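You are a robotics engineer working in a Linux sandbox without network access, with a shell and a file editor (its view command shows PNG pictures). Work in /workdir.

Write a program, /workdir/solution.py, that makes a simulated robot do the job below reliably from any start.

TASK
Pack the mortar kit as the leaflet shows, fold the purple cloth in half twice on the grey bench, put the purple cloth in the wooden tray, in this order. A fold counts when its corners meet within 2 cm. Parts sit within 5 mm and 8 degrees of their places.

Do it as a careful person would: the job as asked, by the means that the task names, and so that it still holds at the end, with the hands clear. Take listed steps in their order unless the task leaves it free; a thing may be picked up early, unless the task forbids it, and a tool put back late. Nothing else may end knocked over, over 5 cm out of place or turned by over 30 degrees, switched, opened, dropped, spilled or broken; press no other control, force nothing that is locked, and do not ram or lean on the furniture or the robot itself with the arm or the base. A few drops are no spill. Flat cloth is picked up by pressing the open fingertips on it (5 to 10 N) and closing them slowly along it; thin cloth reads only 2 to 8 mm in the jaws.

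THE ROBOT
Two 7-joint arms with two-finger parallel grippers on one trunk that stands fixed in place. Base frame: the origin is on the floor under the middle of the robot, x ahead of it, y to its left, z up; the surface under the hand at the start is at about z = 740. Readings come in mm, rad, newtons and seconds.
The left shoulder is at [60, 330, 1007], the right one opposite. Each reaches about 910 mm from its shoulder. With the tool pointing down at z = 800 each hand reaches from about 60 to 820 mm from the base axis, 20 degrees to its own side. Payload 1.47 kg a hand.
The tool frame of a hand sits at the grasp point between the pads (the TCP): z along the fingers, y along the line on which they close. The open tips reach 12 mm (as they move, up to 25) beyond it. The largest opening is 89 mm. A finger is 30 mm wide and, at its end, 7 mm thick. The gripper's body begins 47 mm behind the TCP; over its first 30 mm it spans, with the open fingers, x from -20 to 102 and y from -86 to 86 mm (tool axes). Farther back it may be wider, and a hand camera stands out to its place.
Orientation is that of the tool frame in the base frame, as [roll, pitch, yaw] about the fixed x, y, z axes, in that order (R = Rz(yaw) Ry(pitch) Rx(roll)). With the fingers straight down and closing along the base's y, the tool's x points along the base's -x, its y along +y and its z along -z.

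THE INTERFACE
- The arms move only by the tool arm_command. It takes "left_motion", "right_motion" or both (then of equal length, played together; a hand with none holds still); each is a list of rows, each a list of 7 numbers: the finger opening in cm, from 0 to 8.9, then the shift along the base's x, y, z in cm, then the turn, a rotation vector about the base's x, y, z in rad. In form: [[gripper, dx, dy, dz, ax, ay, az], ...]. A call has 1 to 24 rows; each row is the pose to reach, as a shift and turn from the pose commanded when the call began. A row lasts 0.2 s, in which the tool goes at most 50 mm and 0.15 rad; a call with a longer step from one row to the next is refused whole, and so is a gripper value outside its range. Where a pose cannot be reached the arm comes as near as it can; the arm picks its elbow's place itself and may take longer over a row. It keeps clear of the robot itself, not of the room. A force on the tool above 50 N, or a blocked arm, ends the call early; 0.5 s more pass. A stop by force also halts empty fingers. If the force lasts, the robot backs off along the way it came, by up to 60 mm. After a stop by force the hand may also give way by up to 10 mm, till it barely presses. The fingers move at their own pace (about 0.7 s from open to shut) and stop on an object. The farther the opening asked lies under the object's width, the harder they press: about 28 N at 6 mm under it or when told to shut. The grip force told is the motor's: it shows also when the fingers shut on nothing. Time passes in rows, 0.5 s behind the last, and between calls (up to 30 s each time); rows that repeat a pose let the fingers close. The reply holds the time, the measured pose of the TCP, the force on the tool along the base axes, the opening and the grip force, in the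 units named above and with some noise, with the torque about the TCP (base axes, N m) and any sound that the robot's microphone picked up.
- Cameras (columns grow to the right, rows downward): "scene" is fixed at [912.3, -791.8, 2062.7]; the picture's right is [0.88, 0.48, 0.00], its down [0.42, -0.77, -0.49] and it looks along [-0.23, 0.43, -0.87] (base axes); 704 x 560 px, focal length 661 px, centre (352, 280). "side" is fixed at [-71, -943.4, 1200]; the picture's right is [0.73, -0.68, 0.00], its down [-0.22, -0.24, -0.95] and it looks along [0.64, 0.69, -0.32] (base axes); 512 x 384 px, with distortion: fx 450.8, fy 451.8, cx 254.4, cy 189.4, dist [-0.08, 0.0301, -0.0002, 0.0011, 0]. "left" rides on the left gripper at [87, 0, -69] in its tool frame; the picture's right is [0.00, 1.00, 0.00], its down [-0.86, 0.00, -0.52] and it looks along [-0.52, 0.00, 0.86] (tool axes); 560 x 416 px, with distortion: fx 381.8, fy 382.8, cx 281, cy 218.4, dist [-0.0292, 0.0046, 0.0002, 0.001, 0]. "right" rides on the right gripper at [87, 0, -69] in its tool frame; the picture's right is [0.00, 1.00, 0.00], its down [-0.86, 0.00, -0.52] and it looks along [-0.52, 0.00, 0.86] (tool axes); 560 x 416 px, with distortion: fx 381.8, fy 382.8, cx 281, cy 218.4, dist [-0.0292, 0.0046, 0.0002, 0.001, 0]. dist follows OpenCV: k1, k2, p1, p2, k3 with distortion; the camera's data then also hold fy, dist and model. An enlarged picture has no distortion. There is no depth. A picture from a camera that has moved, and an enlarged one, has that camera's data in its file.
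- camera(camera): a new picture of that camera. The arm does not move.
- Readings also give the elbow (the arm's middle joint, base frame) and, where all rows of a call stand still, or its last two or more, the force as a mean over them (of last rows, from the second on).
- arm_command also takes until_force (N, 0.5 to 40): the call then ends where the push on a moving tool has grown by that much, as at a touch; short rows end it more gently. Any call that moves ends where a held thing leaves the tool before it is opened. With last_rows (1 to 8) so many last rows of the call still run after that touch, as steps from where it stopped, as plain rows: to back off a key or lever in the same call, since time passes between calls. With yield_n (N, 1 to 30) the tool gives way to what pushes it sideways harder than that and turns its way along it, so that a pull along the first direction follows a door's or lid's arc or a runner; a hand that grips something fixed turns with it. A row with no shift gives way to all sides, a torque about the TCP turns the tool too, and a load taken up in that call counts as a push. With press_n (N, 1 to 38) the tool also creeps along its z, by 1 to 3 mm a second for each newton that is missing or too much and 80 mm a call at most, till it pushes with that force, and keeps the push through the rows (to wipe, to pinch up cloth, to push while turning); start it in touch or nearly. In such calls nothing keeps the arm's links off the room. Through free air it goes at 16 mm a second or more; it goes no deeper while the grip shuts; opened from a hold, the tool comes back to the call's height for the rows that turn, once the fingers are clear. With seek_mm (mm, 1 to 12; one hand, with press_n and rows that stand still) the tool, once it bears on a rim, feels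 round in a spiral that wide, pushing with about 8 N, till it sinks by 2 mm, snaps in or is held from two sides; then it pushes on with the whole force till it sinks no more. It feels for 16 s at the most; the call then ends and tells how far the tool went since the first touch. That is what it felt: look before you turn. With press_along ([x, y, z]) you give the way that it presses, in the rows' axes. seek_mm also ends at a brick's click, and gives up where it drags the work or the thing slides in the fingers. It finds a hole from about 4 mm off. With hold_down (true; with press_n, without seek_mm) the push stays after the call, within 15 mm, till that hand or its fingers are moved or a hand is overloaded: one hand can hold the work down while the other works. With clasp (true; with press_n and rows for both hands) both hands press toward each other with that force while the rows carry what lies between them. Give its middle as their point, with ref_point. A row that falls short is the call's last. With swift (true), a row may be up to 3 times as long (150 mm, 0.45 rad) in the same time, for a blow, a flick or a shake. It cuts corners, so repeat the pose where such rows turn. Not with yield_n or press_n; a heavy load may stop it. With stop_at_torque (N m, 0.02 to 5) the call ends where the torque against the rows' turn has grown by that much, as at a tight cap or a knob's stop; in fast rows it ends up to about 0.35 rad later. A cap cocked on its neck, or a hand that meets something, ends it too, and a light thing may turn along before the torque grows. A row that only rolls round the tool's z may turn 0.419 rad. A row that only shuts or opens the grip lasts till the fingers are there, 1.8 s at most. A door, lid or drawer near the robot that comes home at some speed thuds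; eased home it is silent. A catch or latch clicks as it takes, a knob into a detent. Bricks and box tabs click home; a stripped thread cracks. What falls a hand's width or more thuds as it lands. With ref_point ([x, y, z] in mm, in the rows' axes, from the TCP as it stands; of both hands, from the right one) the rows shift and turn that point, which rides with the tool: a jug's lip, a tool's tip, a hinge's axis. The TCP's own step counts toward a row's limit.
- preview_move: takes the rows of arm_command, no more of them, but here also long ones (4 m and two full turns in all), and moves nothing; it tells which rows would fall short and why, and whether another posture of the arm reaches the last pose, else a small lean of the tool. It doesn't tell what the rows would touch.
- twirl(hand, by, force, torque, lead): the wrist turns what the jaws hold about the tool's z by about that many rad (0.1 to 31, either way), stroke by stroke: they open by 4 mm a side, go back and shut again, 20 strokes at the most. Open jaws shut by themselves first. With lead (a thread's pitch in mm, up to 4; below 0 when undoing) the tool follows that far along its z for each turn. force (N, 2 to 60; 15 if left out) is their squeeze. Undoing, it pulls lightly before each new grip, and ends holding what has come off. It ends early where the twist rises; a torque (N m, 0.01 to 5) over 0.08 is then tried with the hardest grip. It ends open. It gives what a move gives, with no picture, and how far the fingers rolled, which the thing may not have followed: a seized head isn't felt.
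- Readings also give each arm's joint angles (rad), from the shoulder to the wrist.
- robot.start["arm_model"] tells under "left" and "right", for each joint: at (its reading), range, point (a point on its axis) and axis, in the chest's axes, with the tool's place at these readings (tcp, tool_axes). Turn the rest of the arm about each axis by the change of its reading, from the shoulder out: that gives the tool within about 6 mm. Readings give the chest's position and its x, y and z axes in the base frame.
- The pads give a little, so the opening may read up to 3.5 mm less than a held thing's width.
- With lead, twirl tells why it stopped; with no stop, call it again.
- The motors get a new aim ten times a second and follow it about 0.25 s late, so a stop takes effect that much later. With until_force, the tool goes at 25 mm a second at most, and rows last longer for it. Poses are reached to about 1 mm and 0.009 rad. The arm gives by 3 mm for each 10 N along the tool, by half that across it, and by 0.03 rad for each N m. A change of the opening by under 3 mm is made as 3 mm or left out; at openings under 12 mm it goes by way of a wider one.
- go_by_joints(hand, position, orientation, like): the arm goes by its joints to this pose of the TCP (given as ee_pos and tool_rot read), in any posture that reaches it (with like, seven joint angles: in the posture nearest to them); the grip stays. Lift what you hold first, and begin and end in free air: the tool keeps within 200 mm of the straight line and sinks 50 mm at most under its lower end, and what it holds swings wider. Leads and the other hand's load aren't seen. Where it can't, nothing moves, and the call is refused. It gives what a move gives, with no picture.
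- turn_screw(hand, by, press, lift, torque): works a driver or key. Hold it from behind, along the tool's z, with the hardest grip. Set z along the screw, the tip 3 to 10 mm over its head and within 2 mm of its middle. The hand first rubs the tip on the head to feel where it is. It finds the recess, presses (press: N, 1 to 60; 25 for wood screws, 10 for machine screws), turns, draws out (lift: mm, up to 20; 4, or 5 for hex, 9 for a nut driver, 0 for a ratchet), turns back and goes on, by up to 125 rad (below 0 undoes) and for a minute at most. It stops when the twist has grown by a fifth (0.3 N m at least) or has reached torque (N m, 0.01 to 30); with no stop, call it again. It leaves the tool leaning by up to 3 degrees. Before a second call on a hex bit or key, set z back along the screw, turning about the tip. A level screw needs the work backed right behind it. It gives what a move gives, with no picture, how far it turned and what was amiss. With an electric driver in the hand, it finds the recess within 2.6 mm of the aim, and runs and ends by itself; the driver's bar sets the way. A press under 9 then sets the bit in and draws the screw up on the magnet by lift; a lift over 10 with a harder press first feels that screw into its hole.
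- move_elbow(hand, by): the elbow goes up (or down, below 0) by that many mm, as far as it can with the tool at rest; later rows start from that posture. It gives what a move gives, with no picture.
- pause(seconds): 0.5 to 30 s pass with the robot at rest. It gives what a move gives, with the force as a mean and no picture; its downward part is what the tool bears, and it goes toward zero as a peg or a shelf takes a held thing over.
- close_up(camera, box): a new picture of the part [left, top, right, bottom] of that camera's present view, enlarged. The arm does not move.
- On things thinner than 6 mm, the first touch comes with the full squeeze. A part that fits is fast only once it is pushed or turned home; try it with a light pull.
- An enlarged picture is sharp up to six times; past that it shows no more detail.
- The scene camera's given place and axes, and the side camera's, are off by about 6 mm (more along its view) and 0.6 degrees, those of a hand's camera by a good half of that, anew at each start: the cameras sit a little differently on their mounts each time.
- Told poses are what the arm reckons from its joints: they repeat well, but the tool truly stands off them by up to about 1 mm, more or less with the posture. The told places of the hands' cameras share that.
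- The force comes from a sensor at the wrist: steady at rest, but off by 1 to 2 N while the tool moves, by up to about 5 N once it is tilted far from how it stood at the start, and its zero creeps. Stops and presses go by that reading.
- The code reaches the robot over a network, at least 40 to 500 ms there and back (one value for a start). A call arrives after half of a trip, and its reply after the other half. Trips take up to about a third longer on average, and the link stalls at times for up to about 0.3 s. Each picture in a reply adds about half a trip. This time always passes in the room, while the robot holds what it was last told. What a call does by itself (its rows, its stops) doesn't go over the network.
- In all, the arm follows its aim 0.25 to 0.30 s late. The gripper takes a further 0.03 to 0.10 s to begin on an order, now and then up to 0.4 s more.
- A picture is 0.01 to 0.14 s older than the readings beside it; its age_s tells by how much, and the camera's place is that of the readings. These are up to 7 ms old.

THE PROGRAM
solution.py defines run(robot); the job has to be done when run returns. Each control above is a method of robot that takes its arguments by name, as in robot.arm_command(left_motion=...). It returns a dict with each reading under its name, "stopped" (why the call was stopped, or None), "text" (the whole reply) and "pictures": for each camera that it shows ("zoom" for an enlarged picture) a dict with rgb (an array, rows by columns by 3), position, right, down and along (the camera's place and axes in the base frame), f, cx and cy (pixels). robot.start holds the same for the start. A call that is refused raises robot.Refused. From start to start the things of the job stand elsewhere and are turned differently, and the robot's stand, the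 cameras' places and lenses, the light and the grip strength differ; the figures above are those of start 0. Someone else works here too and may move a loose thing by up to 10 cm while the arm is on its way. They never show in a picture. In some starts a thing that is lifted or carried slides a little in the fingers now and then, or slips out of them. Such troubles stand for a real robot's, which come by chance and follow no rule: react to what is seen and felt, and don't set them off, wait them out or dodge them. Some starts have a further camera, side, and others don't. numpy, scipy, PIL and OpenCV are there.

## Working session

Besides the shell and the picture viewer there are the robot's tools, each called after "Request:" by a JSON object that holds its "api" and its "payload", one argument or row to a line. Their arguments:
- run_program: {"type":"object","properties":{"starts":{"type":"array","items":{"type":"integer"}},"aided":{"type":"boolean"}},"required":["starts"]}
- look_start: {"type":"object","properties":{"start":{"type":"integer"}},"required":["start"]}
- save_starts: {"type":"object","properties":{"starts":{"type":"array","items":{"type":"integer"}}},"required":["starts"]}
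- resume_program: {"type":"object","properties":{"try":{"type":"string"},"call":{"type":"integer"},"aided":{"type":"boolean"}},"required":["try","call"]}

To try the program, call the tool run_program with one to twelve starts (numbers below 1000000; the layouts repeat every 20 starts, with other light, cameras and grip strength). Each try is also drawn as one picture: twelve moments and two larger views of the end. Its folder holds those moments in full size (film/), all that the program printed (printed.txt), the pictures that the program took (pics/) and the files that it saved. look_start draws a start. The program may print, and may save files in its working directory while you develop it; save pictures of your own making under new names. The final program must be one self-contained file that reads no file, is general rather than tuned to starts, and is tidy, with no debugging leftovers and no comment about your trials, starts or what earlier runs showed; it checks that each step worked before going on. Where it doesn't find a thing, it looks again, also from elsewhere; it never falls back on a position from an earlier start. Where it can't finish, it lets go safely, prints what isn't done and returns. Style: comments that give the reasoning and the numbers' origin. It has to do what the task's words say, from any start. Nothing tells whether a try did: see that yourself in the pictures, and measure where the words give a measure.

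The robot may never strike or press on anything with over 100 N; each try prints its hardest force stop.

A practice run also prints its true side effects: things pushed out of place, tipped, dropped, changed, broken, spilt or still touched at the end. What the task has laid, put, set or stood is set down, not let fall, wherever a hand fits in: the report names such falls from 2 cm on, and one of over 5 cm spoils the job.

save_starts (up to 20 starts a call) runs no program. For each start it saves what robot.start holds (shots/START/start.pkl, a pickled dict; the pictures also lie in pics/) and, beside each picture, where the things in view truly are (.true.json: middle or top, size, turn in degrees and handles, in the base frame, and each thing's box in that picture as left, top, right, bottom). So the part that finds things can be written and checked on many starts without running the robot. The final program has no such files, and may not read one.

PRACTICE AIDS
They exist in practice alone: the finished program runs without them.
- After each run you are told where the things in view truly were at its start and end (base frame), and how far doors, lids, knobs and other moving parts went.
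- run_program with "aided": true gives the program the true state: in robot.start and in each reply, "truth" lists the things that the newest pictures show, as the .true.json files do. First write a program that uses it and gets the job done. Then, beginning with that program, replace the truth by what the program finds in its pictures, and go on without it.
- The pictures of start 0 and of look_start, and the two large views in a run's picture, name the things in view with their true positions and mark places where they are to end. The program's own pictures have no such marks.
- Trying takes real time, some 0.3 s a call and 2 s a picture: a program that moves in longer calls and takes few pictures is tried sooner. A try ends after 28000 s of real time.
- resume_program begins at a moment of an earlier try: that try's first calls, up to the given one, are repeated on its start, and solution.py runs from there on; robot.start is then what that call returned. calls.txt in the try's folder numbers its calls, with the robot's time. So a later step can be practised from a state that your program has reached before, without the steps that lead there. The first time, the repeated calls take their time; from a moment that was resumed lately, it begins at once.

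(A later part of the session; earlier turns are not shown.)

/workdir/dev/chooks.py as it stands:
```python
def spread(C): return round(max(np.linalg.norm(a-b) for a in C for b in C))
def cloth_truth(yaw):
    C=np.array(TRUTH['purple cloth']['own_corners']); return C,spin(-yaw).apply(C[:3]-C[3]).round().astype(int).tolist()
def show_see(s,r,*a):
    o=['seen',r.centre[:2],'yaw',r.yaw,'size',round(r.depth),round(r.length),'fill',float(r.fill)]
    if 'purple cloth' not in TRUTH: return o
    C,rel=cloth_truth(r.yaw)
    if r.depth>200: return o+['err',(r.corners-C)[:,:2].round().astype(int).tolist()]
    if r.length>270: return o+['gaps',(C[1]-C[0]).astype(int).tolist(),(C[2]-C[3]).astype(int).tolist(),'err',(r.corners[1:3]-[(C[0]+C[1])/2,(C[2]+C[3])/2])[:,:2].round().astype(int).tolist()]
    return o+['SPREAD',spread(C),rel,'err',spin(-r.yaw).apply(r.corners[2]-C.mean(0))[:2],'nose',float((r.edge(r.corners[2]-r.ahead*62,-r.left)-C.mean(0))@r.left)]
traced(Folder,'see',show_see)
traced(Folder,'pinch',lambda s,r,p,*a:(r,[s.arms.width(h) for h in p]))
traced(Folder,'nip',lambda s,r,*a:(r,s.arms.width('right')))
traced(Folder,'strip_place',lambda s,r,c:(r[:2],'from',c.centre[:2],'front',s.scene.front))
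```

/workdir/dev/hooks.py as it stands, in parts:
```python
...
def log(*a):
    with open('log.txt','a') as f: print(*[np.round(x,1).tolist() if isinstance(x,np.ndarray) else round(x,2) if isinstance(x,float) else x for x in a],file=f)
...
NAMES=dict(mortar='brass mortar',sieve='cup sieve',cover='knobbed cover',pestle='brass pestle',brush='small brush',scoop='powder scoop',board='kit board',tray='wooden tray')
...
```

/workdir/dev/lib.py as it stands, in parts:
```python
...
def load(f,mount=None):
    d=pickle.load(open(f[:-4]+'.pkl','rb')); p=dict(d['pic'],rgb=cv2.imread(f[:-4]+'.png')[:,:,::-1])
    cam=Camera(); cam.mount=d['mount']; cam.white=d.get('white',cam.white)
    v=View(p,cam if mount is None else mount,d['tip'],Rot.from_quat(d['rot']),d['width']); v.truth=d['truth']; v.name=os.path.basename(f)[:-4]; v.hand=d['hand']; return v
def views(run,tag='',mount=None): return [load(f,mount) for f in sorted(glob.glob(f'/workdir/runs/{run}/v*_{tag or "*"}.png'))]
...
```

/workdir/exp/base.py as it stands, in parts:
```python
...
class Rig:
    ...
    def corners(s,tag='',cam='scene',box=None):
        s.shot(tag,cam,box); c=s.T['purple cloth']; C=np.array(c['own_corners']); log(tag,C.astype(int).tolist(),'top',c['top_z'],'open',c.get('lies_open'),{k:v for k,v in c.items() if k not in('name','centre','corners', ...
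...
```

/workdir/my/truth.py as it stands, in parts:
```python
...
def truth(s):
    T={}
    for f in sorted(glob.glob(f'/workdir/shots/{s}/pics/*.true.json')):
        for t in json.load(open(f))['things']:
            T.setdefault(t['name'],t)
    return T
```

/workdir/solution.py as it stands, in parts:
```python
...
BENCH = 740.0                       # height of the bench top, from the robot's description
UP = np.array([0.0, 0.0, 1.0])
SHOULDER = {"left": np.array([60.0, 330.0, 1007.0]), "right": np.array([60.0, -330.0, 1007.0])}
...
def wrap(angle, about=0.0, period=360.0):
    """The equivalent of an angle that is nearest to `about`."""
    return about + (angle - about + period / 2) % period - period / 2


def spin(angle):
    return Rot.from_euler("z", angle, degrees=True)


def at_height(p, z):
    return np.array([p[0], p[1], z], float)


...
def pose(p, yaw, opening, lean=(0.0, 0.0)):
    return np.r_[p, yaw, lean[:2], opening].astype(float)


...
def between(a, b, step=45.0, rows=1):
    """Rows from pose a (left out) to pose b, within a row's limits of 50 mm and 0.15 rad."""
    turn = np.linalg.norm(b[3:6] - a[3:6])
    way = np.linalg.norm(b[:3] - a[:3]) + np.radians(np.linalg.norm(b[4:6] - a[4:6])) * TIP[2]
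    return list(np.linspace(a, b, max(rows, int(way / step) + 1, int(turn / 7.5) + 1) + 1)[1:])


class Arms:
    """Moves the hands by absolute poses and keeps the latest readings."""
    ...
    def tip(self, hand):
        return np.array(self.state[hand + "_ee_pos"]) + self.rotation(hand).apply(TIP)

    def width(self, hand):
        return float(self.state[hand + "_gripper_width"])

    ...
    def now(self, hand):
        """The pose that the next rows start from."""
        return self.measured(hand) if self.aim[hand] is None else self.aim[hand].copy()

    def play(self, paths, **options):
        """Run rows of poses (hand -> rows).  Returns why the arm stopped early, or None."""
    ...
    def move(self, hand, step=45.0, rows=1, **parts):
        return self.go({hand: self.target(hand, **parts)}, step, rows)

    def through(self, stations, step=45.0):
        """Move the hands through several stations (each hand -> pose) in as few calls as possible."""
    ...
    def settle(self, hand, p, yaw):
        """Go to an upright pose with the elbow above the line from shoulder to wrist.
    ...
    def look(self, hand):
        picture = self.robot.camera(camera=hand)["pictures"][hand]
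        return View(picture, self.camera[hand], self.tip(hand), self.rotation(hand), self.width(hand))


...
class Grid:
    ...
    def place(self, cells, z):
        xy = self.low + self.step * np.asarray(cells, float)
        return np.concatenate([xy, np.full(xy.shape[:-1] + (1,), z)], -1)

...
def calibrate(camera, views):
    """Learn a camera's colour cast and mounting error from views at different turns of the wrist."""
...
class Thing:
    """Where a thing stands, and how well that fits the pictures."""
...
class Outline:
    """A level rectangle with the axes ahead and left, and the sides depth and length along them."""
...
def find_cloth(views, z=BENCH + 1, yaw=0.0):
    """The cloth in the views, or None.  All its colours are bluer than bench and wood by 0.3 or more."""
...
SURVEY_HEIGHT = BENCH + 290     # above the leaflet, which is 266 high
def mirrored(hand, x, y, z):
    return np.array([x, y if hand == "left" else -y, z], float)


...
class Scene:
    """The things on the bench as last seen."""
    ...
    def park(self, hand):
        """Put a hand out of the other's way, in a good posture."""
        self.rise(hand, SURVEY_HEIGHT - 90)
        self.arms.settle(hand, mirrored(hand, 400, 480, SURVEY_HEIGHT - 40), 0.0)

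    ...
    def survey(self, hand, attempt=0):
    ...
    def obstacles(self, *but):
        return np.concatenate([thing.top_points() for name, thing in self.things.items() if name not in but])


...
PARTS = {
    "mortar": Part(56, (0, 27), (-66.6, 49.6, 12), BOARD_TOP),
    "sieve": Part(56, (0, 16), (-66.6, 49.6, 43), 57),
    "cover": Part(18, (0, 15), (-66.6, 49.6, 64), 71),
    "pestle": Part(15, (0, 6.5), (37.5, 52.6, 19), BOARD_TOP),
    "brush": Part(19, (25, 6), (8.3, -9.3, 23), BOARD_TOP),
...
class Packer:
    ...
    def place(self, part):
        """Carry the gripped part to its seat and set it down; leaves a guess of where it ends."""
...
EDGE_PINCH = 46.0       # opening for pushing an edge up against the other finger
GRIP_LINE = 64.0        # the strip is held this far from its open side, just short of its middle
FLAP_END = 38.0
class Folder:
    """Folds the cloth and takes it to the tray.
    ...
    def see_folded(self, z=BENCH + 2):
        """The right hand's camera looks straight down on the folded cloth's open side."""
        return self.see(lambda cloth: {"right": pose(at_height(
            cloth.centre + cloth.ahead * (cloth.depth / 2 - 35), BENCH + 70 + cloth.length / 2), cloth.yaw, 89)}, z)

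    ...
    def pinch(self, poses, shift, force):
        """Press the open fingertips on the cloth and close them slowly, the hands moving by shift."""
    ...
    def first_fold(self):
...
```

View /workdir/my/m.png

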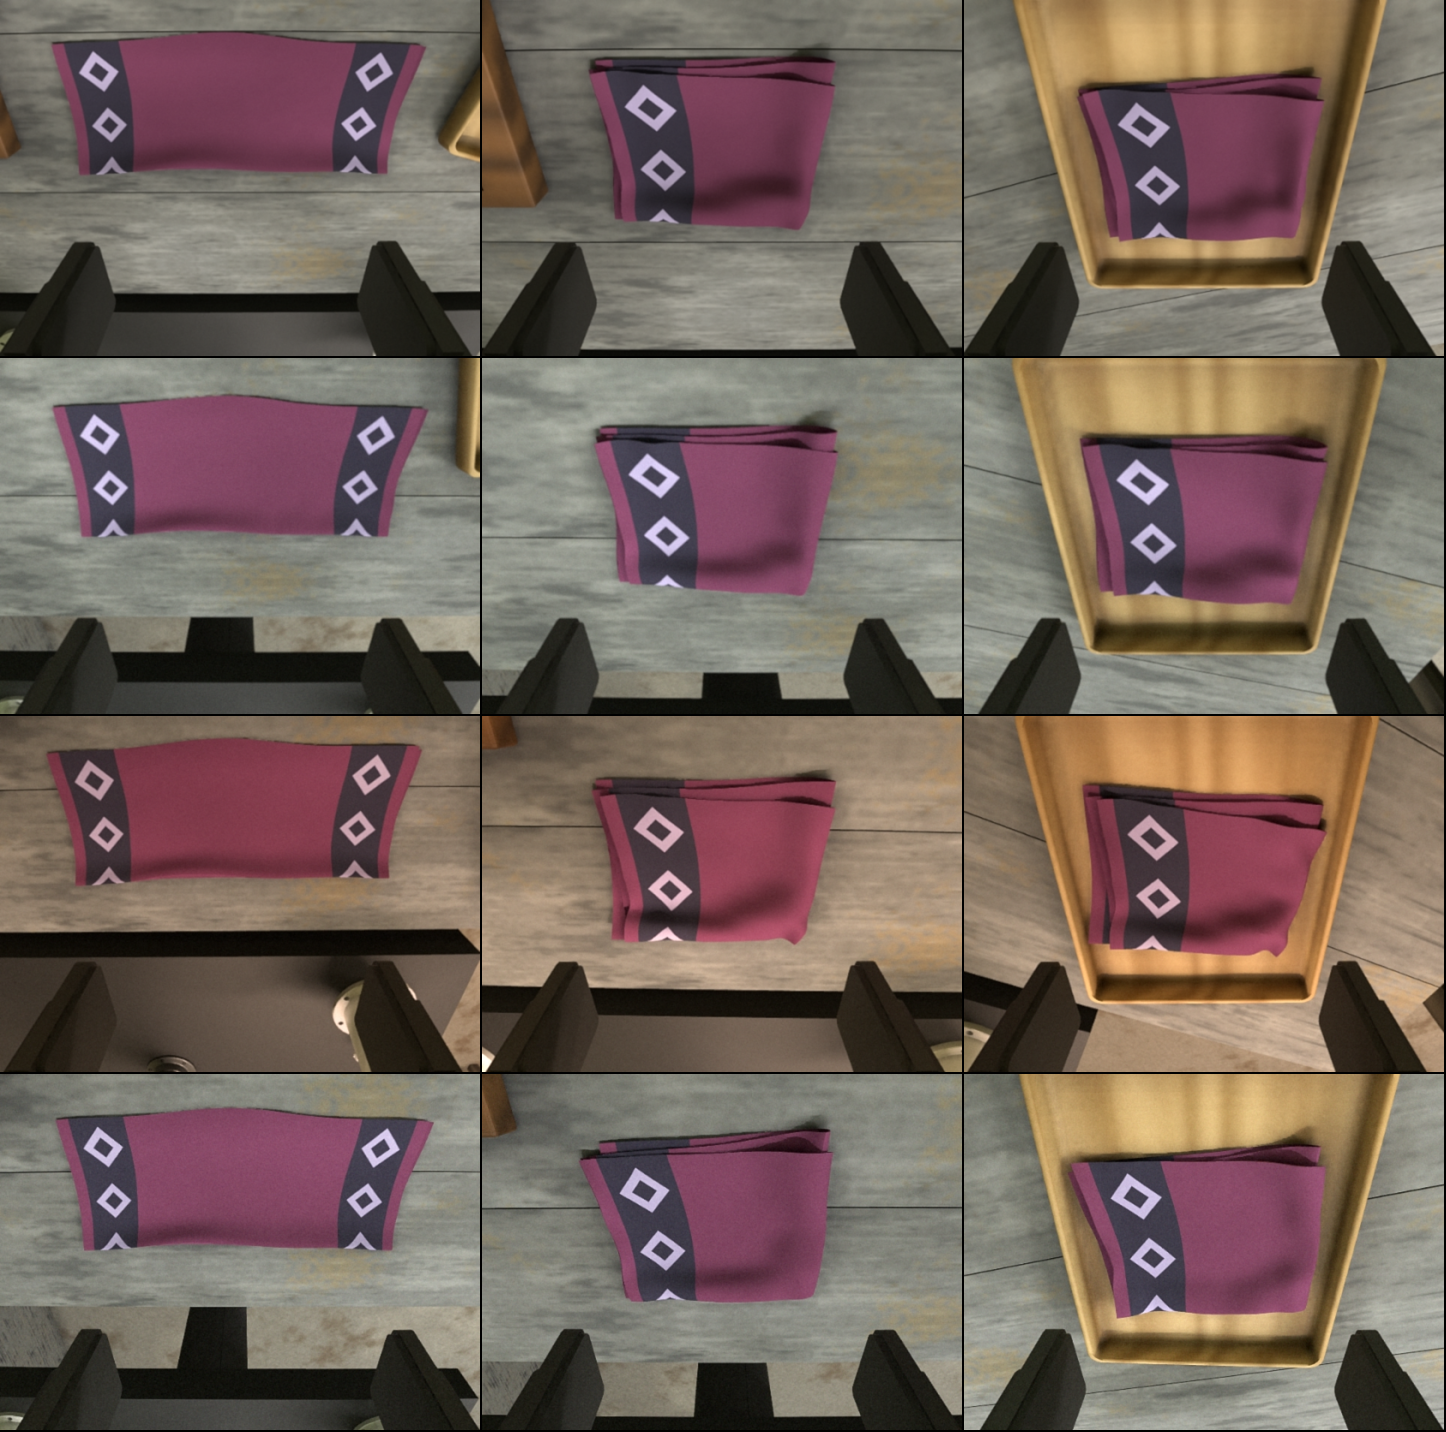

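```bash
cd /workdir && cat > dev/cloth_only.py <<'E'
def quick_start(robot):
    """cloth-only practice: things from truth, parts in the way put on the board"""
    scene=Scene(Arms(robot)); arms=scene.arms; V={}
    for hand in ("left","right"): arms.settle(hand, mirrored(hand, 500, 330, SURVEY_HEIGHT), -90.0 if hand == "left" else 90.0)
    for hand in ("right","left"):
        V[hand]=scene.survey(hand); calibrate(arms.camera[hand],V[hand])
        if hand=='right': scene.park(hand)
    for n,m in NAMES.items():
        T=TRUTH[m]; scene.things[n]=Thing(n,at_height(T['centre'],BENCH),T['yaw']+(90 if n=='tray' else 0))
    scene.cloth=find_cloth(V['left']+V['right']); scene.front=scene.obstacles()[:,0].min(); B=scene.things['board'].place; k=0
    for n in ('scoop','cover','brush','pestle','mortar','sieve'):
        t=scene.things[n]
        if t.place[1]>scene.cloth.corners[3,1]+110: continue
        y=wrap(t.yaw,-30,180) if t.shape.period else -60; c=at_height(t.place,746); w=PARTS[n].width
        for i in range(1):
            arms.through([{'left':pose(c+UP*90,y,w+25)},{'left':pose(c,y,w+25)}]); arms.move('left',opening=w-10,rows=4)
            q=at_height(B+[-60+60*(k%3),-20+100*(k//3),0],746+30)
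            arms.through([{'left':pose(c+UP*75,y,w-10)},{'left':pose(q+UP*45,-90,w-10)},{'left':pose(q,-90,w-10)}]); arms.move('left',opening=w+12,rows=3); arms.move('left',by=UP*80); k+=1
    return scene
def probe(f,tag,ref,hand='right'):
    f.arms.look(hand,tag); T=TRUTH['purple cloth']; C=np.array(T['own_corners']); R=spin(-ref.yaw); o=ref.corners[2]*[1,1,0]+[0,0,740]
    log('  ',tag.ljust(6),R.apply(C-o).round().astype(int).tolist(),'mid',R.apply(T['centre']-o).round().astype(int).tolist()[:2],'top',T['top_z'],'spread',spread(C))
def pop(default={}):
    import fcntl
    with open('/workdir/queue.txt','r+') as f:
        fcntl.flock(f,fcntl.LOCK_EX); L=f.read().split('\n'); f.seek(0); f.truncate(); f.write('\n'.join(L[1:]))
    log('VARIANT',L[0]); return {**default,**eval(L[0] or '{}')}
E
cat > dev/g1.py <<'E'
def second_fold(self):
    arms, hand = self.arms, "right"
    strip = self.see_folded()
    start, end = strip.corners[1:3] - strip.ahead * GRIP_LINE
    self.pinch({hand: pose(start + strip.left * (EDGE_PINCH / 2 - 5), strip.yaw, EDGE_PINCH)}, strip.left * EDGE_PINCH / 2, 6.0)
    probe(self,'pinch',strip)
    start, end = arms.tip(hand), at_height(end - strip.left * FLAP_END, BENCH + 15)
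    share = np.linspace(0, 1, 25)[1:, None]
    rise = 1 - np.hypot(2 * share - 1, 0.06)
    arms.play({hand: [pose(p, strip.yaw, 0) for p in start + share * (end - start) + 150 * np.maximum(rise, 0) * UP]})
    probe(self,'arc',strip)
    arms.move(hand, opening=26, rows=4); probe(self,'open',strip)
    arms.move(hand, by=strip.left * 45, step=10.0)
    arms.move(hand, by=UP * 45); probe(self,'sweep',strip)
    corner,cloth=strip.corners[2],strip
    for back in (14, 48, 82):
        spot = corner - cloth.ahead * back
        way = [pose(at_height(spot - cloth.left * inside, corner[2] + height), cloth.yaw, 0)
               for inside, height in ((36, 38), (36, 12), (8, 7))]
        arms.play({hand: between(arms.now(hand), way[0], rows=3) + between(*way[:2], rows=2) + between(*way[1:], rows=4)})
        arms.play({hand: [arms.now(hand)] * 4}, press_n=6.0)
        arms.move(hand, by=UP * 30); probe(self,f'p{back}',strip)
    self.scene.cloth = Outline(strip.centre + strip.left * self.length / 4, strip.yaw, strip.depth, self.length / 2)
def run(robot):
    scene=quick_start(robot); f=Folder(scene); f.first_fold(); second_fold(f); f.see_folded()
E
cat src/*.py dev/hooks.py dev/chooks.py dev/cloth_only.py dev/g1.py > solution.py; python3 -c "import solution"
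```

```text
(no output)
```

Request:
{"api": "run_program", "payload": {
  "starts": [0,1,5,8,12,14,16,19],
  "aided": true
}}

```text
start 0: the program ran to its end; ended at 162 s after 88 calls; force stops 0; side effects: none; picture: runs/035_start0/film.png
truly, at the start (base frame, mm): brass mortar middle [434.0, 241.0, 762.0], turned 142.0 degrees; cup sieve middle [331.0, 285.0, 754.0], turned 136.0 degrees; knobbed cover middle [491.0, 108.0, 754.0], turned -13.0 degrees; brass pestle middle [478.0, 424.0, 751.0], turned -36.0 degrees; small brush middle [374.0, 84.0, 747.0], turned -93.0 degrees; powder scoop middle [374.0, -205.0, 748.0], turned -124.0 degrees; purple cloth middle [616.0, -169.0, 741.0], its own corners [[457.0, -345.0, 741.0], [739.0, -363.0, 741.0], [767.0, 0.0, 741.0], [484.0, 17.0, 741.0]], 100% lying open; grey bench top [670.0, -150.0, 740.0], turned -90.0 degrees; wipe tray top [593.0, -495.0, 745.0], turned -97.0 degrees; wooden tray middle [593.0, -495.0, 755.0], turned -97.0 degrees; kit board middle [637.0, 178.0, 754.0], turned -90.0 degrees
truly, at the end (base frame, mm): brass mortar middle [434.0, 241.0, 762.0], turned 142.0 degrees; cup sieve middle [331.0, 285.0, 754.0], turned 136.0 degrees; knobbed cover middle [634.0, 165.0, 781.0], turned -44.0 degrees; brass pestle middle [478.0, 424.0, 751.0], turned -36.0 degrees; small brush middle [484.0, 284.0, 747.0], turned -75.0 degrees; powder scoop middle [577.0, 158.0, 776.0], turned 90.0 degrees; purple cloth middle [523.0, -44.0, 746.0], its own corners [[585.0, 49.0, 752.0], [587.0, 48.0, 746.0], [591.0, 40.0, 743.0], [588.0, 35.0, 741.0]], 27% lying open; grey bench top [670.0, -150.0, 740.0], turned -90.0 degrees; wipe tray top [593.0, -495.0, 745.0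], turned -97.0 degrees; kit board middle [637.0, 178.0, 754.0], turned -90.0 degrees; kit leaflet middle [868.0, 235.0, 873.0], turned -93.0 degrees

start 1: the program ran to its end; ended at 186 s after 88 calls; force stops 1, the hardest at 50 N; side effects: none; picture: runs/035_start1/film.png
truly, at the start (base frame, mm): brass mortar middle [526.0, 528.0, 762.0], turned -14.0 degrees; cup sieve middle [450.0, 276.0, 754.0], turned 8.0 degrees; knobbed cover middle [378.0, 105.0, 754.0], turned 73.0 degrees; brass pestle middle [371.0, 436.0, 751.0], turned -60.0 degrees; small brush middle [315.0, 214.0, 747.0], turned 116.0 degrees; powder scoop middle [346.0, -62.0, 748.0], turned -166.0 degrees; purple cloth middle [565.0, -69.0, 741.0], its own corners [[407.0, -245.0, 741.0], [689.0, -263.0, 741.0], [717.0, 100.0, 741.0], [434.0, 117.0, 741.0]], 100% lying open; grey bench top [620.0, -50.0, 740.0], turned -90.0 degrees; wipe tray top [612.0, -449.0, 745.0], turned -116.0 degrees; wooden tray middle [612.0, -449.0, 755.0], turned -116.0 degrees; kit board middle [587.0, 278.0, 754.0], turned -90.0 degrees
truly, at the end (base frame, mm): brass mortar middle [526.0, 528.0, 762.0], turned -14.0 degrees; cup sieve middle [450.0, 276.0, 754.0], turned 8.0 degrees; knobbed cover middle [584.0, 260.0, 782.0], turned 43.0 degrees; brass pestle middle [371.0, 436.0, 751.0], turned -60.0 degrees; small brush middle [442.0, 334.0, 764.0], turned 96.0 degrees; powder scoop middle [527.0, 258.0, 776.0], turned 90.0 degrees; purple cloth middle [524.0, 31.0, 745.0], its own corners [[585.0, 124.0, 752.0], [590.0, 121.0, 745.0], [593.0, 115.0, 743.0], [590.0, 111.0, 741.0]], 27% lying open; grey bench top [620.0, -50.0, 740.0], turned -90.0 degrees; wipe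 tray top [612.0, -449.0, 745.0], turned -116.0 degrees; kit board middle [587.0, 278.0, 754.0], turned -90.0 degrees; kit leaflet middle [843.0, 308.0, 873.0], turned -93.0 degrees

start 5: the program ran to its end; ended at 176 s after 84 calls; force stops 0; side effects: none; picture: runs/035_start5/film.png
truly, at the start (base frame, mm): brass mortar middle [502.0, 554.0, 762.0], turned 138.0 degrees; cup sieve middle [370.0, 390.0, 754.0], turned 82.0 degrees; knobbed cover middle [381.0, 518.0, 754.0], turned -54.0 degrees; brass pestle middle [275.0, 330.0, 751.0], turned -92.0 degrees; small brush middle [412.0, 248.0, 747.0], turned -106.0 degrees; powder scoop middle [337.0, 135.0, 748.0], turned 90.0 degrees; purple cloth middle [591.0, 18.0, 741.0], its own corners [[435.0, -160.0, 741.0], [718.0, -174.0, 741.0], [741.0, 189.0, 741.0], [458.0, 202.0, 741.0]], 100% lying open; grey bench top [620.0, 0.0, 740.0], turned -90.0 degrees; wipe tray top [550.0, -375.0, 745.0], turned -71.0 degrees; kit board middle [587.0, 328.0, 754.0], turned -90.0 degrees; kit leaflet middle [804.0, 410.0, 873.0], turned -85.0 degrees; wooden tray middle [550.0, -375.0, 755.0], turned -71.0 degrees
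truly, at the end (base frame, mm): brass mortar middle [502.0, 554.0, 762.0], turned 138.0 degrees; cup sieve middle [370.0, 390.0, 754.0], turned 82.0 degrees; knobbed cover middle [381.0, 518.0, 754.0], turned -54.0 degrees; brass pestle middle [275.0, 330.0, 751.0], turned -92.0 degrees; small brush middle [447.0, 324.0, 747.0], turned -95.0 degrees; powder scoop middle [527.0, 308.0, 776.0], turned 90.0 degrees; purple cloth middle [489.0, 71.0, 746.0], its own corners [[554.0, 164.0, 753.0], [553.0, 164.0, 746.0], [555.0, 156.0, 743.0], [551.0, 151.0, 741.0]], 26% lying open; grey bench top [620.0, 0.0, 740.0], turned -90.0 degrees; wipe tray top [550.0, -375.0, 745.0], turned -71.0 degrees; kit board middle [587.0, 328.0, 754.0], turned -90.0 degrees; kit leaflet middle [804.0, 410.0, 873.0], turned -85.0 degrees

start 8: the program ran to its end; ended at 164 s after 88 calls; force stops 1, the hardest at 50 N; side effects: none; picture: runs/035_start8/film.png
truly, at the start (base frame, mm): brass mortar middle [469.0, 489.0, 762.0], turned 50.0 degrees; cup sieve middle [410.0, 322.0, 754.0], turned 80.0 degrees; knobbed cover middle [425.0, 239.0, 754.0], turned 88.0 degrees; brass pestle middle [389.0, 463.0, 751.0], turned -92.0 degrees; small brush middle [337.0, 242.0, 747.0], turned 85.0 degrees; powder scoop middle [335.0, 117.0, 748.0], turned -145.0 degrees; purple cloth middle [578.0, -1.0, 741.0], its own corners [[412.0, -170.0, 741.0], [693.0, -200.0, 741.0], [738.0, 160.0, 741.0], [456.0, 191.0, 741.0]], 100% lying open; grey bench top [620.0, 0.0, 740.0], turned -90.0 degrees; wipe tray top [612.0, -380.0, 745.0], turned -97.0 degrees; kit board middle [587.0, 328.0, 754.0], turned -90.0 degrees
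truly, at the end (base frame, mm): brass mortar middle [469.0, 489.0, 762.0], turned 50.0 degrees; cup sieve middle [410.0, 322.0, 754.0], turned 80.0 degrees; knobbed cover middle [590.0, 309.0, 782.0], turned 56.0 degrees; brass pestle middle [389.0, 463.0, 751.0], turned -92.0 degrees; small brush middle [460.0, 306.0, 747.0], turned 101.0 degrees; powder scoop middle [527.0, 308.0, 776.0], turned 90.0 degrees; purple cloth middle [481.0, 79.0, 745.0], its own corners [[546.0, 172.0, 749.0], [549.0, 167.0, 744.0], [549.0, 164.0, 743.0], [547.0, 159.0, 741.0]], 26% lying open; grey bench top [620.0, 0.0, 740.0], turned -90.0 degrees; wipe tray top [612.0, -380.0, 745.0], turned -97.0 degrees; kit board middle [587.0, 328.0, 754.0], turned -90.0 degrees

start 12: the program ran to its end; ended at 160 s after 89 calls; force stops 0; side effects: none; picture: runs/035_start12/film.png
truly, at the start (base frame, mm): brass mortar middle [585.0, 513.0, 762.0], turned 56.0 degrees; cup sieve middle [554.0, 341.0, 754.0], turned 91.0 degrees; knobbed cover middle [540.0, 223.0, 754.0], turned 62.0 degrees; brass pestle middle [431.0, 375.0, 751.0], turned -65.0 degrees; small brush middle [423.0, 216.0, 747.0], turned 9.0 degrees; powder scoop middle [458.0, 86.0, 748.0], turned -91.0 degrees; purple cloth middle [676.0, -19.0, 741.0], its own corners [[524.0, -201.0, 741.0], [807.0, -208.0, 741.0], [822.0, 155.0, 741.0], [539.0, 162.0, 741.0]], 100% lying open; grey bench top [720.0, 0.0, 740.0], turned -90.0 degrees; wipe tray top [681.0, -400.0, 745.0], turned -93.0 degrees; kit board middle [687.0, 328.0, 754.0], turned -90.0 degrees
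truly, at the end (base frame, mm): brass mortar middle [585.0, 513.0, 762.0], turned 56.0 degrees; cup sieve middle [554.0, 341.0, 754.0], turned 91.0 degrees; knobbed cover middle [683.0, 308.0, 782.0], turned 33.0 degrees; brass pestle middle [431.0, 375.0, 751.0], turned -65.0 degrees; small brush middle [498.0, 293.0, 747.0], turned -103.0 degrees; powder scoop middle [627.0, 308.0, 777.0], turned -90.0 degrees; purple cloth middle [523.0, 37.0, 745.0], its own corners [[586.0, 130.0, 750.0], [588.0, 127.0, 745.0], [591.0, 121.0, 743.0], [588.0, 116.0, 741.0]], 26% lying open; grey bench top [720.0, 0.0, 740.0], turned -90.0 degrees; wipe tray top [681.0, -400.0, 745.0], turned -93.0 degrees; kit board middle [687.0, 327.0, 754.0], turned -90.0 degrees

start 14: the program ran to its end; ended at 160 s after 88 calls; force stops 0; side effects: none; picture: runs/035_start14/film.png
truly, at the start (base frame, mm): brass mortar middle [638.0, 470.0, 762.0], turned 99.0 degrees; cup sieve middle [415.0, 199.0, 754.0], turned -25.0 degrees; knobbed cover middle [399.0, 486.0, 754.0], turned -56.0 degrees; brass pestle middle [493.0, 373.0, 751.0], turned 80.0 degrees; small brush middle [528.0, 205.0, 747.0], turned 165.0 degrees; powder scoop middle [429.0, -17.0, 748.0], turned 137.0 degrees; purple cloth middle [665.0, -69.0, 741.0], its own corners [[507.0, -245.0, 741.0], [789.0, -263.0, 741.0], [817.0, 100.0, 741.0], [534.0, 117.0, 741.0]], 100% lying open; grey bench top [720.0, -50.0, 740.0], turned -90.0 degrees; wipe tray top [719.0, -460.0, 745.0], turned -103.0 degrees; kit board middle [687.0, 278.0, 754.0], turned -90.0 degrees
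truly, at the end (base frame, mm): brass mortar middle [638.0, 470.0, 762.0], turned 99.0 degrees; cup sieve middle [746.0, 258.0, 782.0], turned -56.0 degrees; knobbed cover middle [399.0, 486.0, 754.0], turned -56.0 degrees; brass pestle middle [493.0, 373.0, 751.0], turned 80.0 degrees; small brush middle [660.0, 251.0, 775.0], turned 81.0 degrees; powder scoop middle [618.0, 258.0, 776.0], turned 95.0 degrees; purple cloth middle [521.0, 27.0, 745.0], its own corners [[584.0, 110.0, 751.0], [585.0, 115.0, 747.0], [590.0, 114.0, 743.0], [587.0, 110.0, 741.0]], 28% lying open; grey bench top [720.0, -50.0, 740.0], turned -90.0 degrees; wipe tray top [719.0, -460.0, 745.0], turned -103.0 degrees; kit board middle [687.0, 278.0, 754.0], turned -90.0 degrees; kit leaflet middle [920.0, 264.0, 873.0], turned -90.0 degrees

start 16: the program ran to its end; ended at 161 s after 83 calls; force stops 2, the hardest at 50 N; side effects: none; picture: runs/035_start16/film.png
truly, at the start (base frame, mm): brass mortar middle [458.0, 472.0, 762.0], turned -68.0 degrees; cup sieve middle [437.0, 280.0, 754.0], turned 90.0 degrees; knobbed cover middle [346.0, 174.0, 754.0], turned 167.0 degrees; brass pestle middle [378.0, 336.0, 751.0], turned 83.0 degrees; small brush middle [292.0, 335.0, 747.0], turned 119.0 degrees; powder scoop middle [369.0, 0.0, 748.0], turned -2.0 degrees; purple cloth middle [578.0, -48.0, 741.0], its own corners [[411.0, -216.0, 741.0], [692.0, -248.0, 741.0], [738.0, 113.0, 741.0], [457.0, 144.0, 741.0]], 100% lying open; grey bench top [620.0, -50.0, 740.0], turned -90.0 degrees; wipe tray top [618.0, -420.0, 745.0], turned -105.0 degrees; kit board middle [587.0, 278.0, 754.0], turned -90.0 degrees; kit leaflet middle [803.0, 382.0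, 873.0], turned -86.0 degrees; wooden tray middle [618.0, -420.0, 755.0], turned -105.0 degrees
truly, at the end (base frame, mm): brass mortar middle [458.0, 472.0, 762.0], turned -68.0 degrees; cup sieve middle [437.0, 280.0, 754.0], turned 90.0 degrees; knobbed cover middle [583.0, 258.0, 781.0], turned 136.0 degrees; brass pestle middle [378.0, 336.0, 751.0], turned 83.0 degrees; small brush middle [292.0, 335.0, 747.0], turned 119.0 degrees; powder scoop middle [527.0, 257.0, 776.0], turned -89.0 degrees; purple cloth middle [498.0, 42.0, 746.0], its own corners [[564.0, 133.0, 749.0], [563.0, 132.0, 745.0], [568.0, 125.0, 743.0], [565.0, 120.0, 741.0]], 26% lying open; grey bench top [620.0, -50.0, 740.0], turned -90.0 degrees; wipe tray top [618.0, -420.0, 745.0], turned -105.0 degrees; kit board middle [587.0, 278.0, 754.0], turned -90.0 degrees; kit leaflet middle [803.0, 382.0, 873.0], turned -86.0 degrees

start 19: the program ran to its end; ended at 180 s after 88 calls; force stops 2, the hardest at 50 N; side effects: none; picture: runs/035_start19/film.png
truly, at the start (base frame, mm): brass mortar middle [446.0, 418.0, 762.0], turned 20.0 degrees; cup sieve middle [393.0, 317.0, 754.0], turned 90.0 degrees; knobbed cover middle [434.0, 240.0, 754.0], turned 85.0 degrees; brass pestle middle [363.0, 476.0, 751.0], turned -90.0 degrees; small brush middle [313.0, 196.0, 747.0], turned -64.0 degrees; powder scoop middle [342.0, -1.0, 748.0], turned -173.0 degrees; purple cloth middle [567.0, -1.0, 741.0], its own corners [[399.0, -168.0, 741.0], [680.0, -201.0, 741.0], [728.0, 159.0, 741.0], [446.0, 191.0, 741.0]], 100% lying open; grey bench top [620.0, 0.0, 740.0], turned -90.0 degrees; wipe tray top [531.0, -381.0, 745.0], turned -115.0 degrees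; kit board middle [587.0, 328.0, 754.0], turned -90.0 degrees; wooden tray middle [531.0, -381.0, 755.0], turned -115.0 degrees
truly, at the end (base frame, mm): brass mortar middle [446.0, 418.0, 762.0], turned 20.0 degrees; cup sieve middle [393.0, 317.0, 754.0], turned 90.0 degrees; knobbed cover middle [581.0, 313.0, 781.0], turned 58.0 degrees; brass pestle middle [363.0, 476.0, 751.0], turned -90.0 degrees; small brush middle [316.0, 170.0, 747.0], turned -67.0 degrees; powder scoop middle [527.0, 308.0, 776.0], turned 90.0 degrees; purple cloth middle [453.0, 107.0, 745.0], its own corners [[514.0, 195.0, 754.0], [518.0, 195.0, 746.0], [522.0, 193.0, 743.0], [519.0, 188.0, 741.0]], 27% lying open; grey bench top [620.0, 0.0, 740.0], turned -90.0 degrees; wipe tray top [531.0, -381.0, 745.0], turned -115.0 degrees; kit board middle [587.0, 328.0, 754.0], turned -90.0 degrees; kit leaflet middle [837.0, 297.0, 873.0], turned -94.0 degrees
```

```bash
cd /workdir
for r in $(ls -d runs/035_* | sort -V); do echo == $r; grep -E "STOP" $r/log.txt | cut -c1-110;  grep -E "^   [a-z]" $r/log.txt | grep -v touch | cut -c1-130; done
```

```text
== runs/035_start0
   pinch  [[-9, -351, 3], [-11, -353, 11], [1, -3, 3], [-3, -7, 1]] mid [-66, -180] top 765.0 spread 350
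   arc    [[-4, -51, 11], [-7, -56, 21], [1, -1, 3], [-2, -6, 1]] mid [-67, -88] top 775.0 spread 58
   open   [[-2, -37, 28], [-2, -27, 34], [1, -1, 3], [-2, -6, 1]] mid [-67, -88] top 777.0 spread 44
   sweep  [[-6, 8, 15], [-3, 7, 7], [1, -1, 3], [-2, -6, 1]] mid [-67, -85] top 767.0 spread 20
   p14    [[-4, 8, 13], [-3, 7, 6], [1, -1, 3], [-2, -6, 1]] mid [-67, -85] top 767.0 spread 19
   p48    [[-5, 8, 12], [-3, 7, 6], [1, -1, 3], [-2, -6, 1]] mid [-67, -85] top 767.0 spread 18
   p82    [[-5, 8, 12], [-3, 7, 6], [1, -1, 3], [-2, -6, 1]] mid [-67, -85] top 767.0 spread 18
== runs/035_start1
STOP 61.7 stopped in row 8 (left hand): the force on the tool passed its limit at 50 N (the readings are from 
   pinch  [[-5, -352, 2], [-9, -355, 12], [1, -3, 3], [-2, -8, 1]] mid [-64, -180] top 767.0 spread 352
   arc    [[-5, -59, 8], [-5, -59, 20], [2, 0, 3], [-1, -4, 1]] mid [-66, -89] top 777.0 spread 62
   open   [[-1, -34, 30], [-1, -17, 33], [2, 0, 3], [-1, -5, 1]] mid [-66, -88] top 778.0 spread 44
   sweep  [[-7, 9, 14], [-2, 5, 6], [2, 0, 3], [-1, -5, 1]] mid [-66, -85] top 767.0 spread 20
   p14    [[-6, 9, 13], [-1, 6, 5], [2, 0, 3], [-1, -4, 1]] mid [-66, -85] top 767.0 spread 18
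   p48    [[-6, 10, 12], [-1, 6, 5], [2, 0, 3], [-1, -4, 1]] mid [-66, -85] top 767.0 spread 18
   p82    [[-5, 9, 12], [0, 6, 5], [3, 0, 3], [0, -4, 1]] mid [-66, -84] top 767.0 spread 18
== runs/035_start5
   pinch  [[-7, -348, 3], [-10, -353, 13], [-1, -5, 2], [-4, -10, 1]] mid [-66, -181] top 766.0 spread 348
   arc    [[-4, -50, 14], [-5, -55, 21], [-1, -1, 2], [-5, -6, 1]] mid [-67, -90] top 775.0 spread 57
   open   [[-1, -31, 28], [-1, -23, 33], [-1, -1, 2], [-5, -7, 1]] mid [-67, -89] top 778.0 spread 40
   sweep  [[-5, 5, 16], [-3, 7, 6], [-1, -1, 3], [-5, -7, 1]] mid [-67, -86] top 768.0 spread 19
   p14    [[-2, 5, 14], [-3, 7, 6], [-1, -1, 3], [-4, -6, 1]] mid [-66, -86] top 768.0 spread 17
   p48    [[-2, 7, 13], [-3, 7, 6], [-1, -1, 3], [-4, -6, 1]] mid [-66, -86] top 769.0 spread 18
   p82    [[-1, 7, 13], [-2, 7, 6], [0, -1, 3], [-4, -6, 1]] mid [-66, -86] top 769.0 spread 18
== runs/035_start8
STOP 56.0 stopped in row 8 (left hand): the force on the tool passed its limit at 50 N (the readings are from 
   pinch  [[-9, -352, 1], [-8, -351, 13], [0, 0, 3], [-3, -5, 1]] mid [-65, -177] top 770.0 spread 352
   arc    [[-4, -56, 8], [-3, -58, 19], [0, 2, 3], [-2, -3, 1]] mid [-66, -88] top 781.0 spread 62
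   open   [[-2, -40, 31], [0, -9, 30], [0, 2, 3], [-3, -3, 1]] mid [-66, -87] top 777.0 spread 51
   sweep  [[-3, 3, 15], [0, 5, 9], [0, 2, 3], [-3, -3, 1]] mid [-66, -85] top 766.0 spread 15
   p14    [[0, 4, 12], [0, 5, 8], [0, 3, 3], [-2, -3, 1]] mid [-65, -85] top 767.0 spread 13
   p48    [[-3, 11, 10], [1, 6, 4], [1, 3, 3], [-2, -2, 1]] mid [-66, -83] top 767.0 spread 16
   p82    [[-2, 11, 9], [1, 6, 4], [1, 3, 3], [-1, -2, 1]] mid [-66, -83] top 767.0 spread 15
== runs/035_start12
STOP 58.8 stopped in row 2 (left hand): the held thing left the tool; the commanded pose is now the measured o
   pinch  [[-7, -352, 3], [-9, -354, 12], [1, -3, 3], [-2, -7, 1]] mid [-65, -179] top 765.0 spread 351
   arc    [[-5, -57, 11], [-6, -59, 19], [2, 0, 3], [-1, -4, 1]] mid [-66, -88] top 785.0 spread 62
   open   [[-1, -37, 29], [-2, -6, 29], [2, 1, 3], [-1, -4, 1]] mid [-66, -86] top 783.0 spread 46
   sweep  [[-4, 7, 13], [-2, 6, 8], [2, 1, 3], [-1, -4, 1]] mid [-66, -84] top 768.0 spread 17
   p14    [[-2, 7, 11], [-2, 7, 7], [2, 1, 3], [-1, -4, 1]] mid [-66, -84] top 768.0 spread 15
   p48    [[-3, 10, 11], [-1, 7, 5], [2, 1, 3], [-1, -4, 1]] mid [-66, -83] top 769.0 spread 17
   p82    [[-3, 10, 10], [-1, 7, 5], [2, 1, 3], [-1, -4, 1]] mid [-66, -83] top 769.0 spread 17
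== runs/035_start14
   pinch  [[-7, -347, 1], [-10, -352, 12], [2, -2, 3], [-1, -7, 1]] mid [-65, -179] top 764.0 spread 350
   arc    [[-10, -54, 16], [-6, -58, 20], [4, 4, 3], [1, -1, 1]] mid [-66, -86] top 773.0 spread 65
   open   [[-3, -41, 26], [0, -25, 33], [4, 4, 3], [1, -1, 1]] mid [-66, -85] top 773.0 spread 51
   sweep  [[-4, -2, 13], [-1, 4, 6], [4, 4, 3], [1, -1, 1]] mid [-66, -83] top 763.0 spread 14
   p14    [[-2, -1, 12], [-1, 4, 6], [4, 4, 3], [1, -1, 1]] mid [-66, -83] top 763.0 spread 12
   p48    [[-1, 0, 11], [0, 5, 7], [5, 4, 3], [2, 0, 1]] mid [-65, -82] top 763.0 spread 11
   p82    [[-2, 0, 11], [-1, 5, 7], [4, 4, 3], [1, 0, 1]] mid [-65, -83] top 763.0 spread 11
== runs/035_start16
STOP 57.2 stopped in row 8 (left hand): the force on the tool passed its limit at 50 N (the readings are from 
STOP 62.5 stopped in row 10 (left hand): the force on the tool passed its limit at 50 N (the readings are from
   pinch  [[-10, -355, 1], [-10, -356, 9], [1, -5, 3], [-2, -10, 1]] mid [-64, -181] top 771.0 spread 351
   arc    [[-5, -51, 10], [-6, -55, 20], [2, -2, 3], [-1, -7, 1]] mid [-67, -88] top 782.0 spread 56
   open   [[-2, -43, 24], [-1, -28, 33], [2, -2, 3], [-1, -7, 1]] mid [-67, -87] top 783.0 spread 46
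   sweep  [[-5, 4, 15], [-4, 5, 6], [2, -2, 3], [-1, -7, 1]] mid [-68, -85] top 768.0 spread 18
   p14    [[-2, 6, 11], [-2, 6, 6], [3, -1, 3], [0, -6, 1]] mid [-67, -85] top 768.0 spread 16
   p48    [[-1, 8, 9], [-1, 6, 5], [4, -1, 3], [0, -6, 1]] mid [-66, -84] top 769.0 spread 16
   p82    [[0, 7, 9], [-1, 6, 5], [4, -1, 3], [1, -6, 1]] mid [-66, -84] top 769.0 spread 15
== runs/035_start19
STOP 60.4 stopped in row 8 (left hand): the force on the tool passed its limit at 50 N (the readings are from 
STOP 75.0 stopped in row 4 (left hand): the force on the tool passed its limit at 50 N (the readings are from 
   pinch  [[-7, -349, 3], [-9, -352, 13], [2, -2, 2], [-1, -7, 1]] mid [-64, -179] top 767.0 spread 350
   arc    [[-7, -57, 13], [-5, -57, 23], [3, 1, 2], [1, -4, 1]] mid [-65, -88] top 776.0 spread 62
   open   [[-3, -42, 27], [0, -29, 33], [3, 1, 2], [1, -4, 1]] mid [-65, -88] top 778.0 spread 50
   sweep  [[-6, 1, 17], [-1, 4, 6], [3, 1, 3], [1, -4, 1]] mid [-65, -85] top 765.0 spread 18
   p14    [[-4, 3, 15], [0, 4, 6], [4, 2, 3], [1, -3, 1]] mid [-64, -84] top 765.0 spread 16
   p48    [[-3, 6, 14], [0, 5, 5], [5, 3, 3], [2, -2, 1]] mid [-64, -83] top 766.0 spread 16
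   p82    [[-3, 5, 14], [1, 5, 6], [5, 3, 3], [2, -2, 1]] mid [-64, -83] top 766.0 spread 16
```

```bash
cd /workdir && python3 - <<'E'
exec(open('/workdir/dev/lib.py').read())
for run in ('034_start33','034_start37','034_start38','034_start34'):
    V=[v for v in views(run) if 'comp' in v.name or 'see' in v.name]
    for v in V[-3:-1]: T=v.truth['purple cloth']; print(run,v.name,T['own_corners'],T['centre'],T['top_z'])
E
tail -32 runs/034_start34/calls.txt | tr '\n' ';'; grep -A8 "strip_place" runs/034_start34/log.txt | cut -c1-150
```

```text
034_start33 v040_see [[557.0, -216.0, 741.0], [558.0, -211.0, 742.0], [560.0, 153.0, 743.0], [556.0, 148.0, 741.0]] [493.0, -27.0, 743.0] 758.0
034_start33 v041_see [[555.0, 157.0, 753.0], [557.0, 160.0, 746.0], [562.0, 155.0, 743.0], [559.0, 150.0, 741.0]] [492.0, 71.0, 746.0] 766.0
034_start37 v038_see [[579.0, -235.0, 741.0], [579.0, -229.0, 743.0], [581.0, 134.0, 743.0], [578.0, 129.0, 741.0]] [514.0, -46.0, 742.0] 758.0
034_start37 v039_see [[573.0, 136.0, 753.0], [577.0, 137.0, 745.0], [582.0, 134.0, 743.0], [580.0, 129.0, 741.0]] [512.0, 49.0, 745.0] 766.0
034_start38 v040_see [[423.0, -305.0, 741.0], [426.0, -301.0, 742.0], [421.0, 62.0, 742.0], [414.0, 57.0, 741.0]] [355.0, -118.0, 743.0] 758.0
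034_start38 v041_see [[415.0, 63.0, 754.0], [418.0, 71.0, 748.0], [424.0, 68.0, 743.0], [416.0, 63.0, 741.0]] [353.0, -19.0, 746.0] 768.0
034_start34 v038_see [[586.0, -259.0, 741.0], [587.0, -254.0, 743.0], [589.0, 110.0, 743.0], [586.0, 105.0, 741.0]] [522.0, -70.0, 742.0] 758.0
034_start34 v039_see [[578.0, 127.0, 750.0], [579.0, 127.0, 746.0], [589.0, 112.0, 742.0], [586.0, 107.0, 741.0]] [522.0, 29.0, 745.0] 761.0
160 417.4 s arm_command;161 418.7 s arm_command;162 421.4 s arm_command;163 423.2 s arm_command;164 424.5 s arm_command;165 427.2 s arm_command;166 429.0 s arm_command;167 430.3 s arm_command;168 433.1 s arm_command;169 434.8 s arm_command;170 436.1 s arm_command;171 437.6 s arm_command;172 439.3 s arm_command;173 439.7 s camera;174 442.4 s arm_command;175 446.5 s arm_command;176 448.1 s arm_command;177 451.3 s arm_command;178 453.2 s arm_command;179 455.3 s arm_command;180 458.8 s arm_command;181 461.0 s arm_command;182 462.9 s arm_command;183 465.1 s go_by_joints;184 468.8 s arm_command;185 472.8 s arm_command;186 474.6 s arm_command;187 476.3 s arm_command;188 478.3 s arm_command;189 479.6 s arm_command;190 481.6 s arm_command;191 482.1 s camera;363 strip_place [581.8, -73.0] from [662.0, -73.0] front 371.07
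390 see seen [515.0, -70.0] yaw -0.16 size 142 365 fill 0.92 gaps [1, 5, 2] [3, 5, 2] err [[-2, -2], [0, 2]]
   touch [522.2, -239.3, 741.1] True
402 pinch True [5.3]
439 see seen [515.5, 30.5] yaw 4.82 size 140 179 fill 0.91 SPREAD 23 [[-6, 21, 9], [-5, 21, 5], [3, 5, 1]] err [-8.0, 12.5] nose -176.0
   touch [521.5, 17.7, 744.1] True
   touch [528.3, -65.6, 756.7] True
465 nip True 2.7
482 see seen [709.0, -454.8] yaw -8.47 size 145 176 fill 0.94 SPREAD 19 [[4, 13, 10], [-3, 18, 6], [2, 5, 2]] err [-0.2, 6.3] nose -179.27
```

```bash
cd /workdir && sed -n 146,158p runs/034_start34/calls.txt | tr '\n' ';'; cat >> dev/cloth_only.py <<'E'
def resumed(robot,run):
    import glob
    scene=Scene(Arms(robot)); arms=scene.arms
    for f in sorted(glob.glob(f'/workdir/runs/{run}/v*.pkl')):
        d=pickle.load(open(f,'rb')); arms.camera[d['hand']].mount=d['mount']; arms.camera[d['hand']].white=d['white']
        if d['t']<=robot.start['t']+1: TRUTH.update(d['truth'])
    for n,m in NAMES.items():
        T=TRUTH[m]; scene.things[n]=Thing(n,at_height(T['centre'],T['foot_top_z'][0]),T['yaw']+(90 if n=='tray' else 0))
    for h in SHOULDER: arms.opening[h]=arms.width(h) if robot.start[h+'_grasp_force']<5 else 0
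    scene.front=scene.things['board'].place[0]-300
    scene.cloth=Outline(np.array(TRUTH['purple cloth']['centre']),0,141,363)
    f=Folder(scene); f.depth,f.length=282,362
    return f
E
python3 - <<'E'
s=open('/workdir/dev/g1.py').read()
s=s[:s.index('def run(')]+'''def run(robot):
    f=resumed(robot,'034_start34'); second_fold(f); f.see_folded()
'''
open('/workdir/dev/g2.py','w').write(s)
E
cat src/*.py dev/hooks.py dev/chooks.py dev/cloth_only.py dev/g2.py > solution.py
```

```text
146 376.2 s arm_command;147 378.1 s arm_command;148 380.0 s arm_command;149 381.6 s arm_command;150 384.7 s go_by_joints;151 387.6 s go_by_joints;152 390.2 s arm_command;153 390.7 s camera;154 394.1 s arm_command;155 395.6 s arm_command;156 398.3 s arm_command;157 402.0 s arm_command;158 407.8 s arm_command;
```

Request:
{"api": "resume_program", "payload": {
  "try": "034_start34",
  "call": 151,
  "aided": true
}}

```text
start 34: the program ran to its end; ended at 442 s after 31 calls; force stops 0; side effects: none; picture: runs/036_start34/film.png
truly, at the start (base frame, mm): brass mortar middle [638.0, 470.0, 762.0], turned 99.0 degrees; cup sieve middle [415.0, 199.0, 754.0], turned -25.0 degrees; knobbed cover middle [399.0, 486.0, 754.0], turned -56.0 degrees; brass pestle middle [493.0, 373.0, 751.0], turned 80.0 degrees; small brush middle [528.0, 205.0, 747.0], turned 165.0 degrees; powder scoop middle [429.0, -18.0, 748.0], turned 137.0 degrees; purple cloth middle [665.0, -69.0, 741.0], its own corners [[506.0, -246.0, 741.0], [789.0, -263.0, 741.0], [817.0, 99.0, 741.0], [534.0, 117.0, 741.0]], 100% lying open; grey bench top [720.0, -50.0, 740.0], turned -90.0 degrees; wipe tray top [718.0, -461.0, 745.0], turned -103.0 degrees; kit board middle [687.0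, 278.0, 754.0], turned -90.0 degrees
truly, at the end (base frame, mm): brass mortar middle [737.0, 344.0, 774.0], turned 99.0 degrees; cup sieve middle [737.0, 345.0, 797.0], turned -25.0 degrees; knobbed cover middle [737.0, 344.0, 818.0], turned -56.0 degrees; brass pestle middle [740.0, 238.0, 770.0], turned -90.0 degrees; small brush middle [678.0, 269.0, 770.0], turned -91.0 degrees; powder scoop middle [626.0, 259.0, 771.0], turned -90.0 degrees; purple cloth middle [521.0, 26.0, 746.0], its own corners [[581.0, 117.0, 755.0], [586.0, 116.0, 746.0], [591.0, 110.0, 743.0], [588.0, 105.0, 741.0]], 27% lying open; grey bench top [720.0, -50.0, 740.0], turned -90.0 degrees; wipe tray top [718.0, -461.0, 745.0], turned -103.0 degrees; kit board middle [687.0, 277.0, 754.0], turned -90.0 degrees; kit leaflet middle [920.0, 264.0, 873.0], turned -90.0 degrees
```

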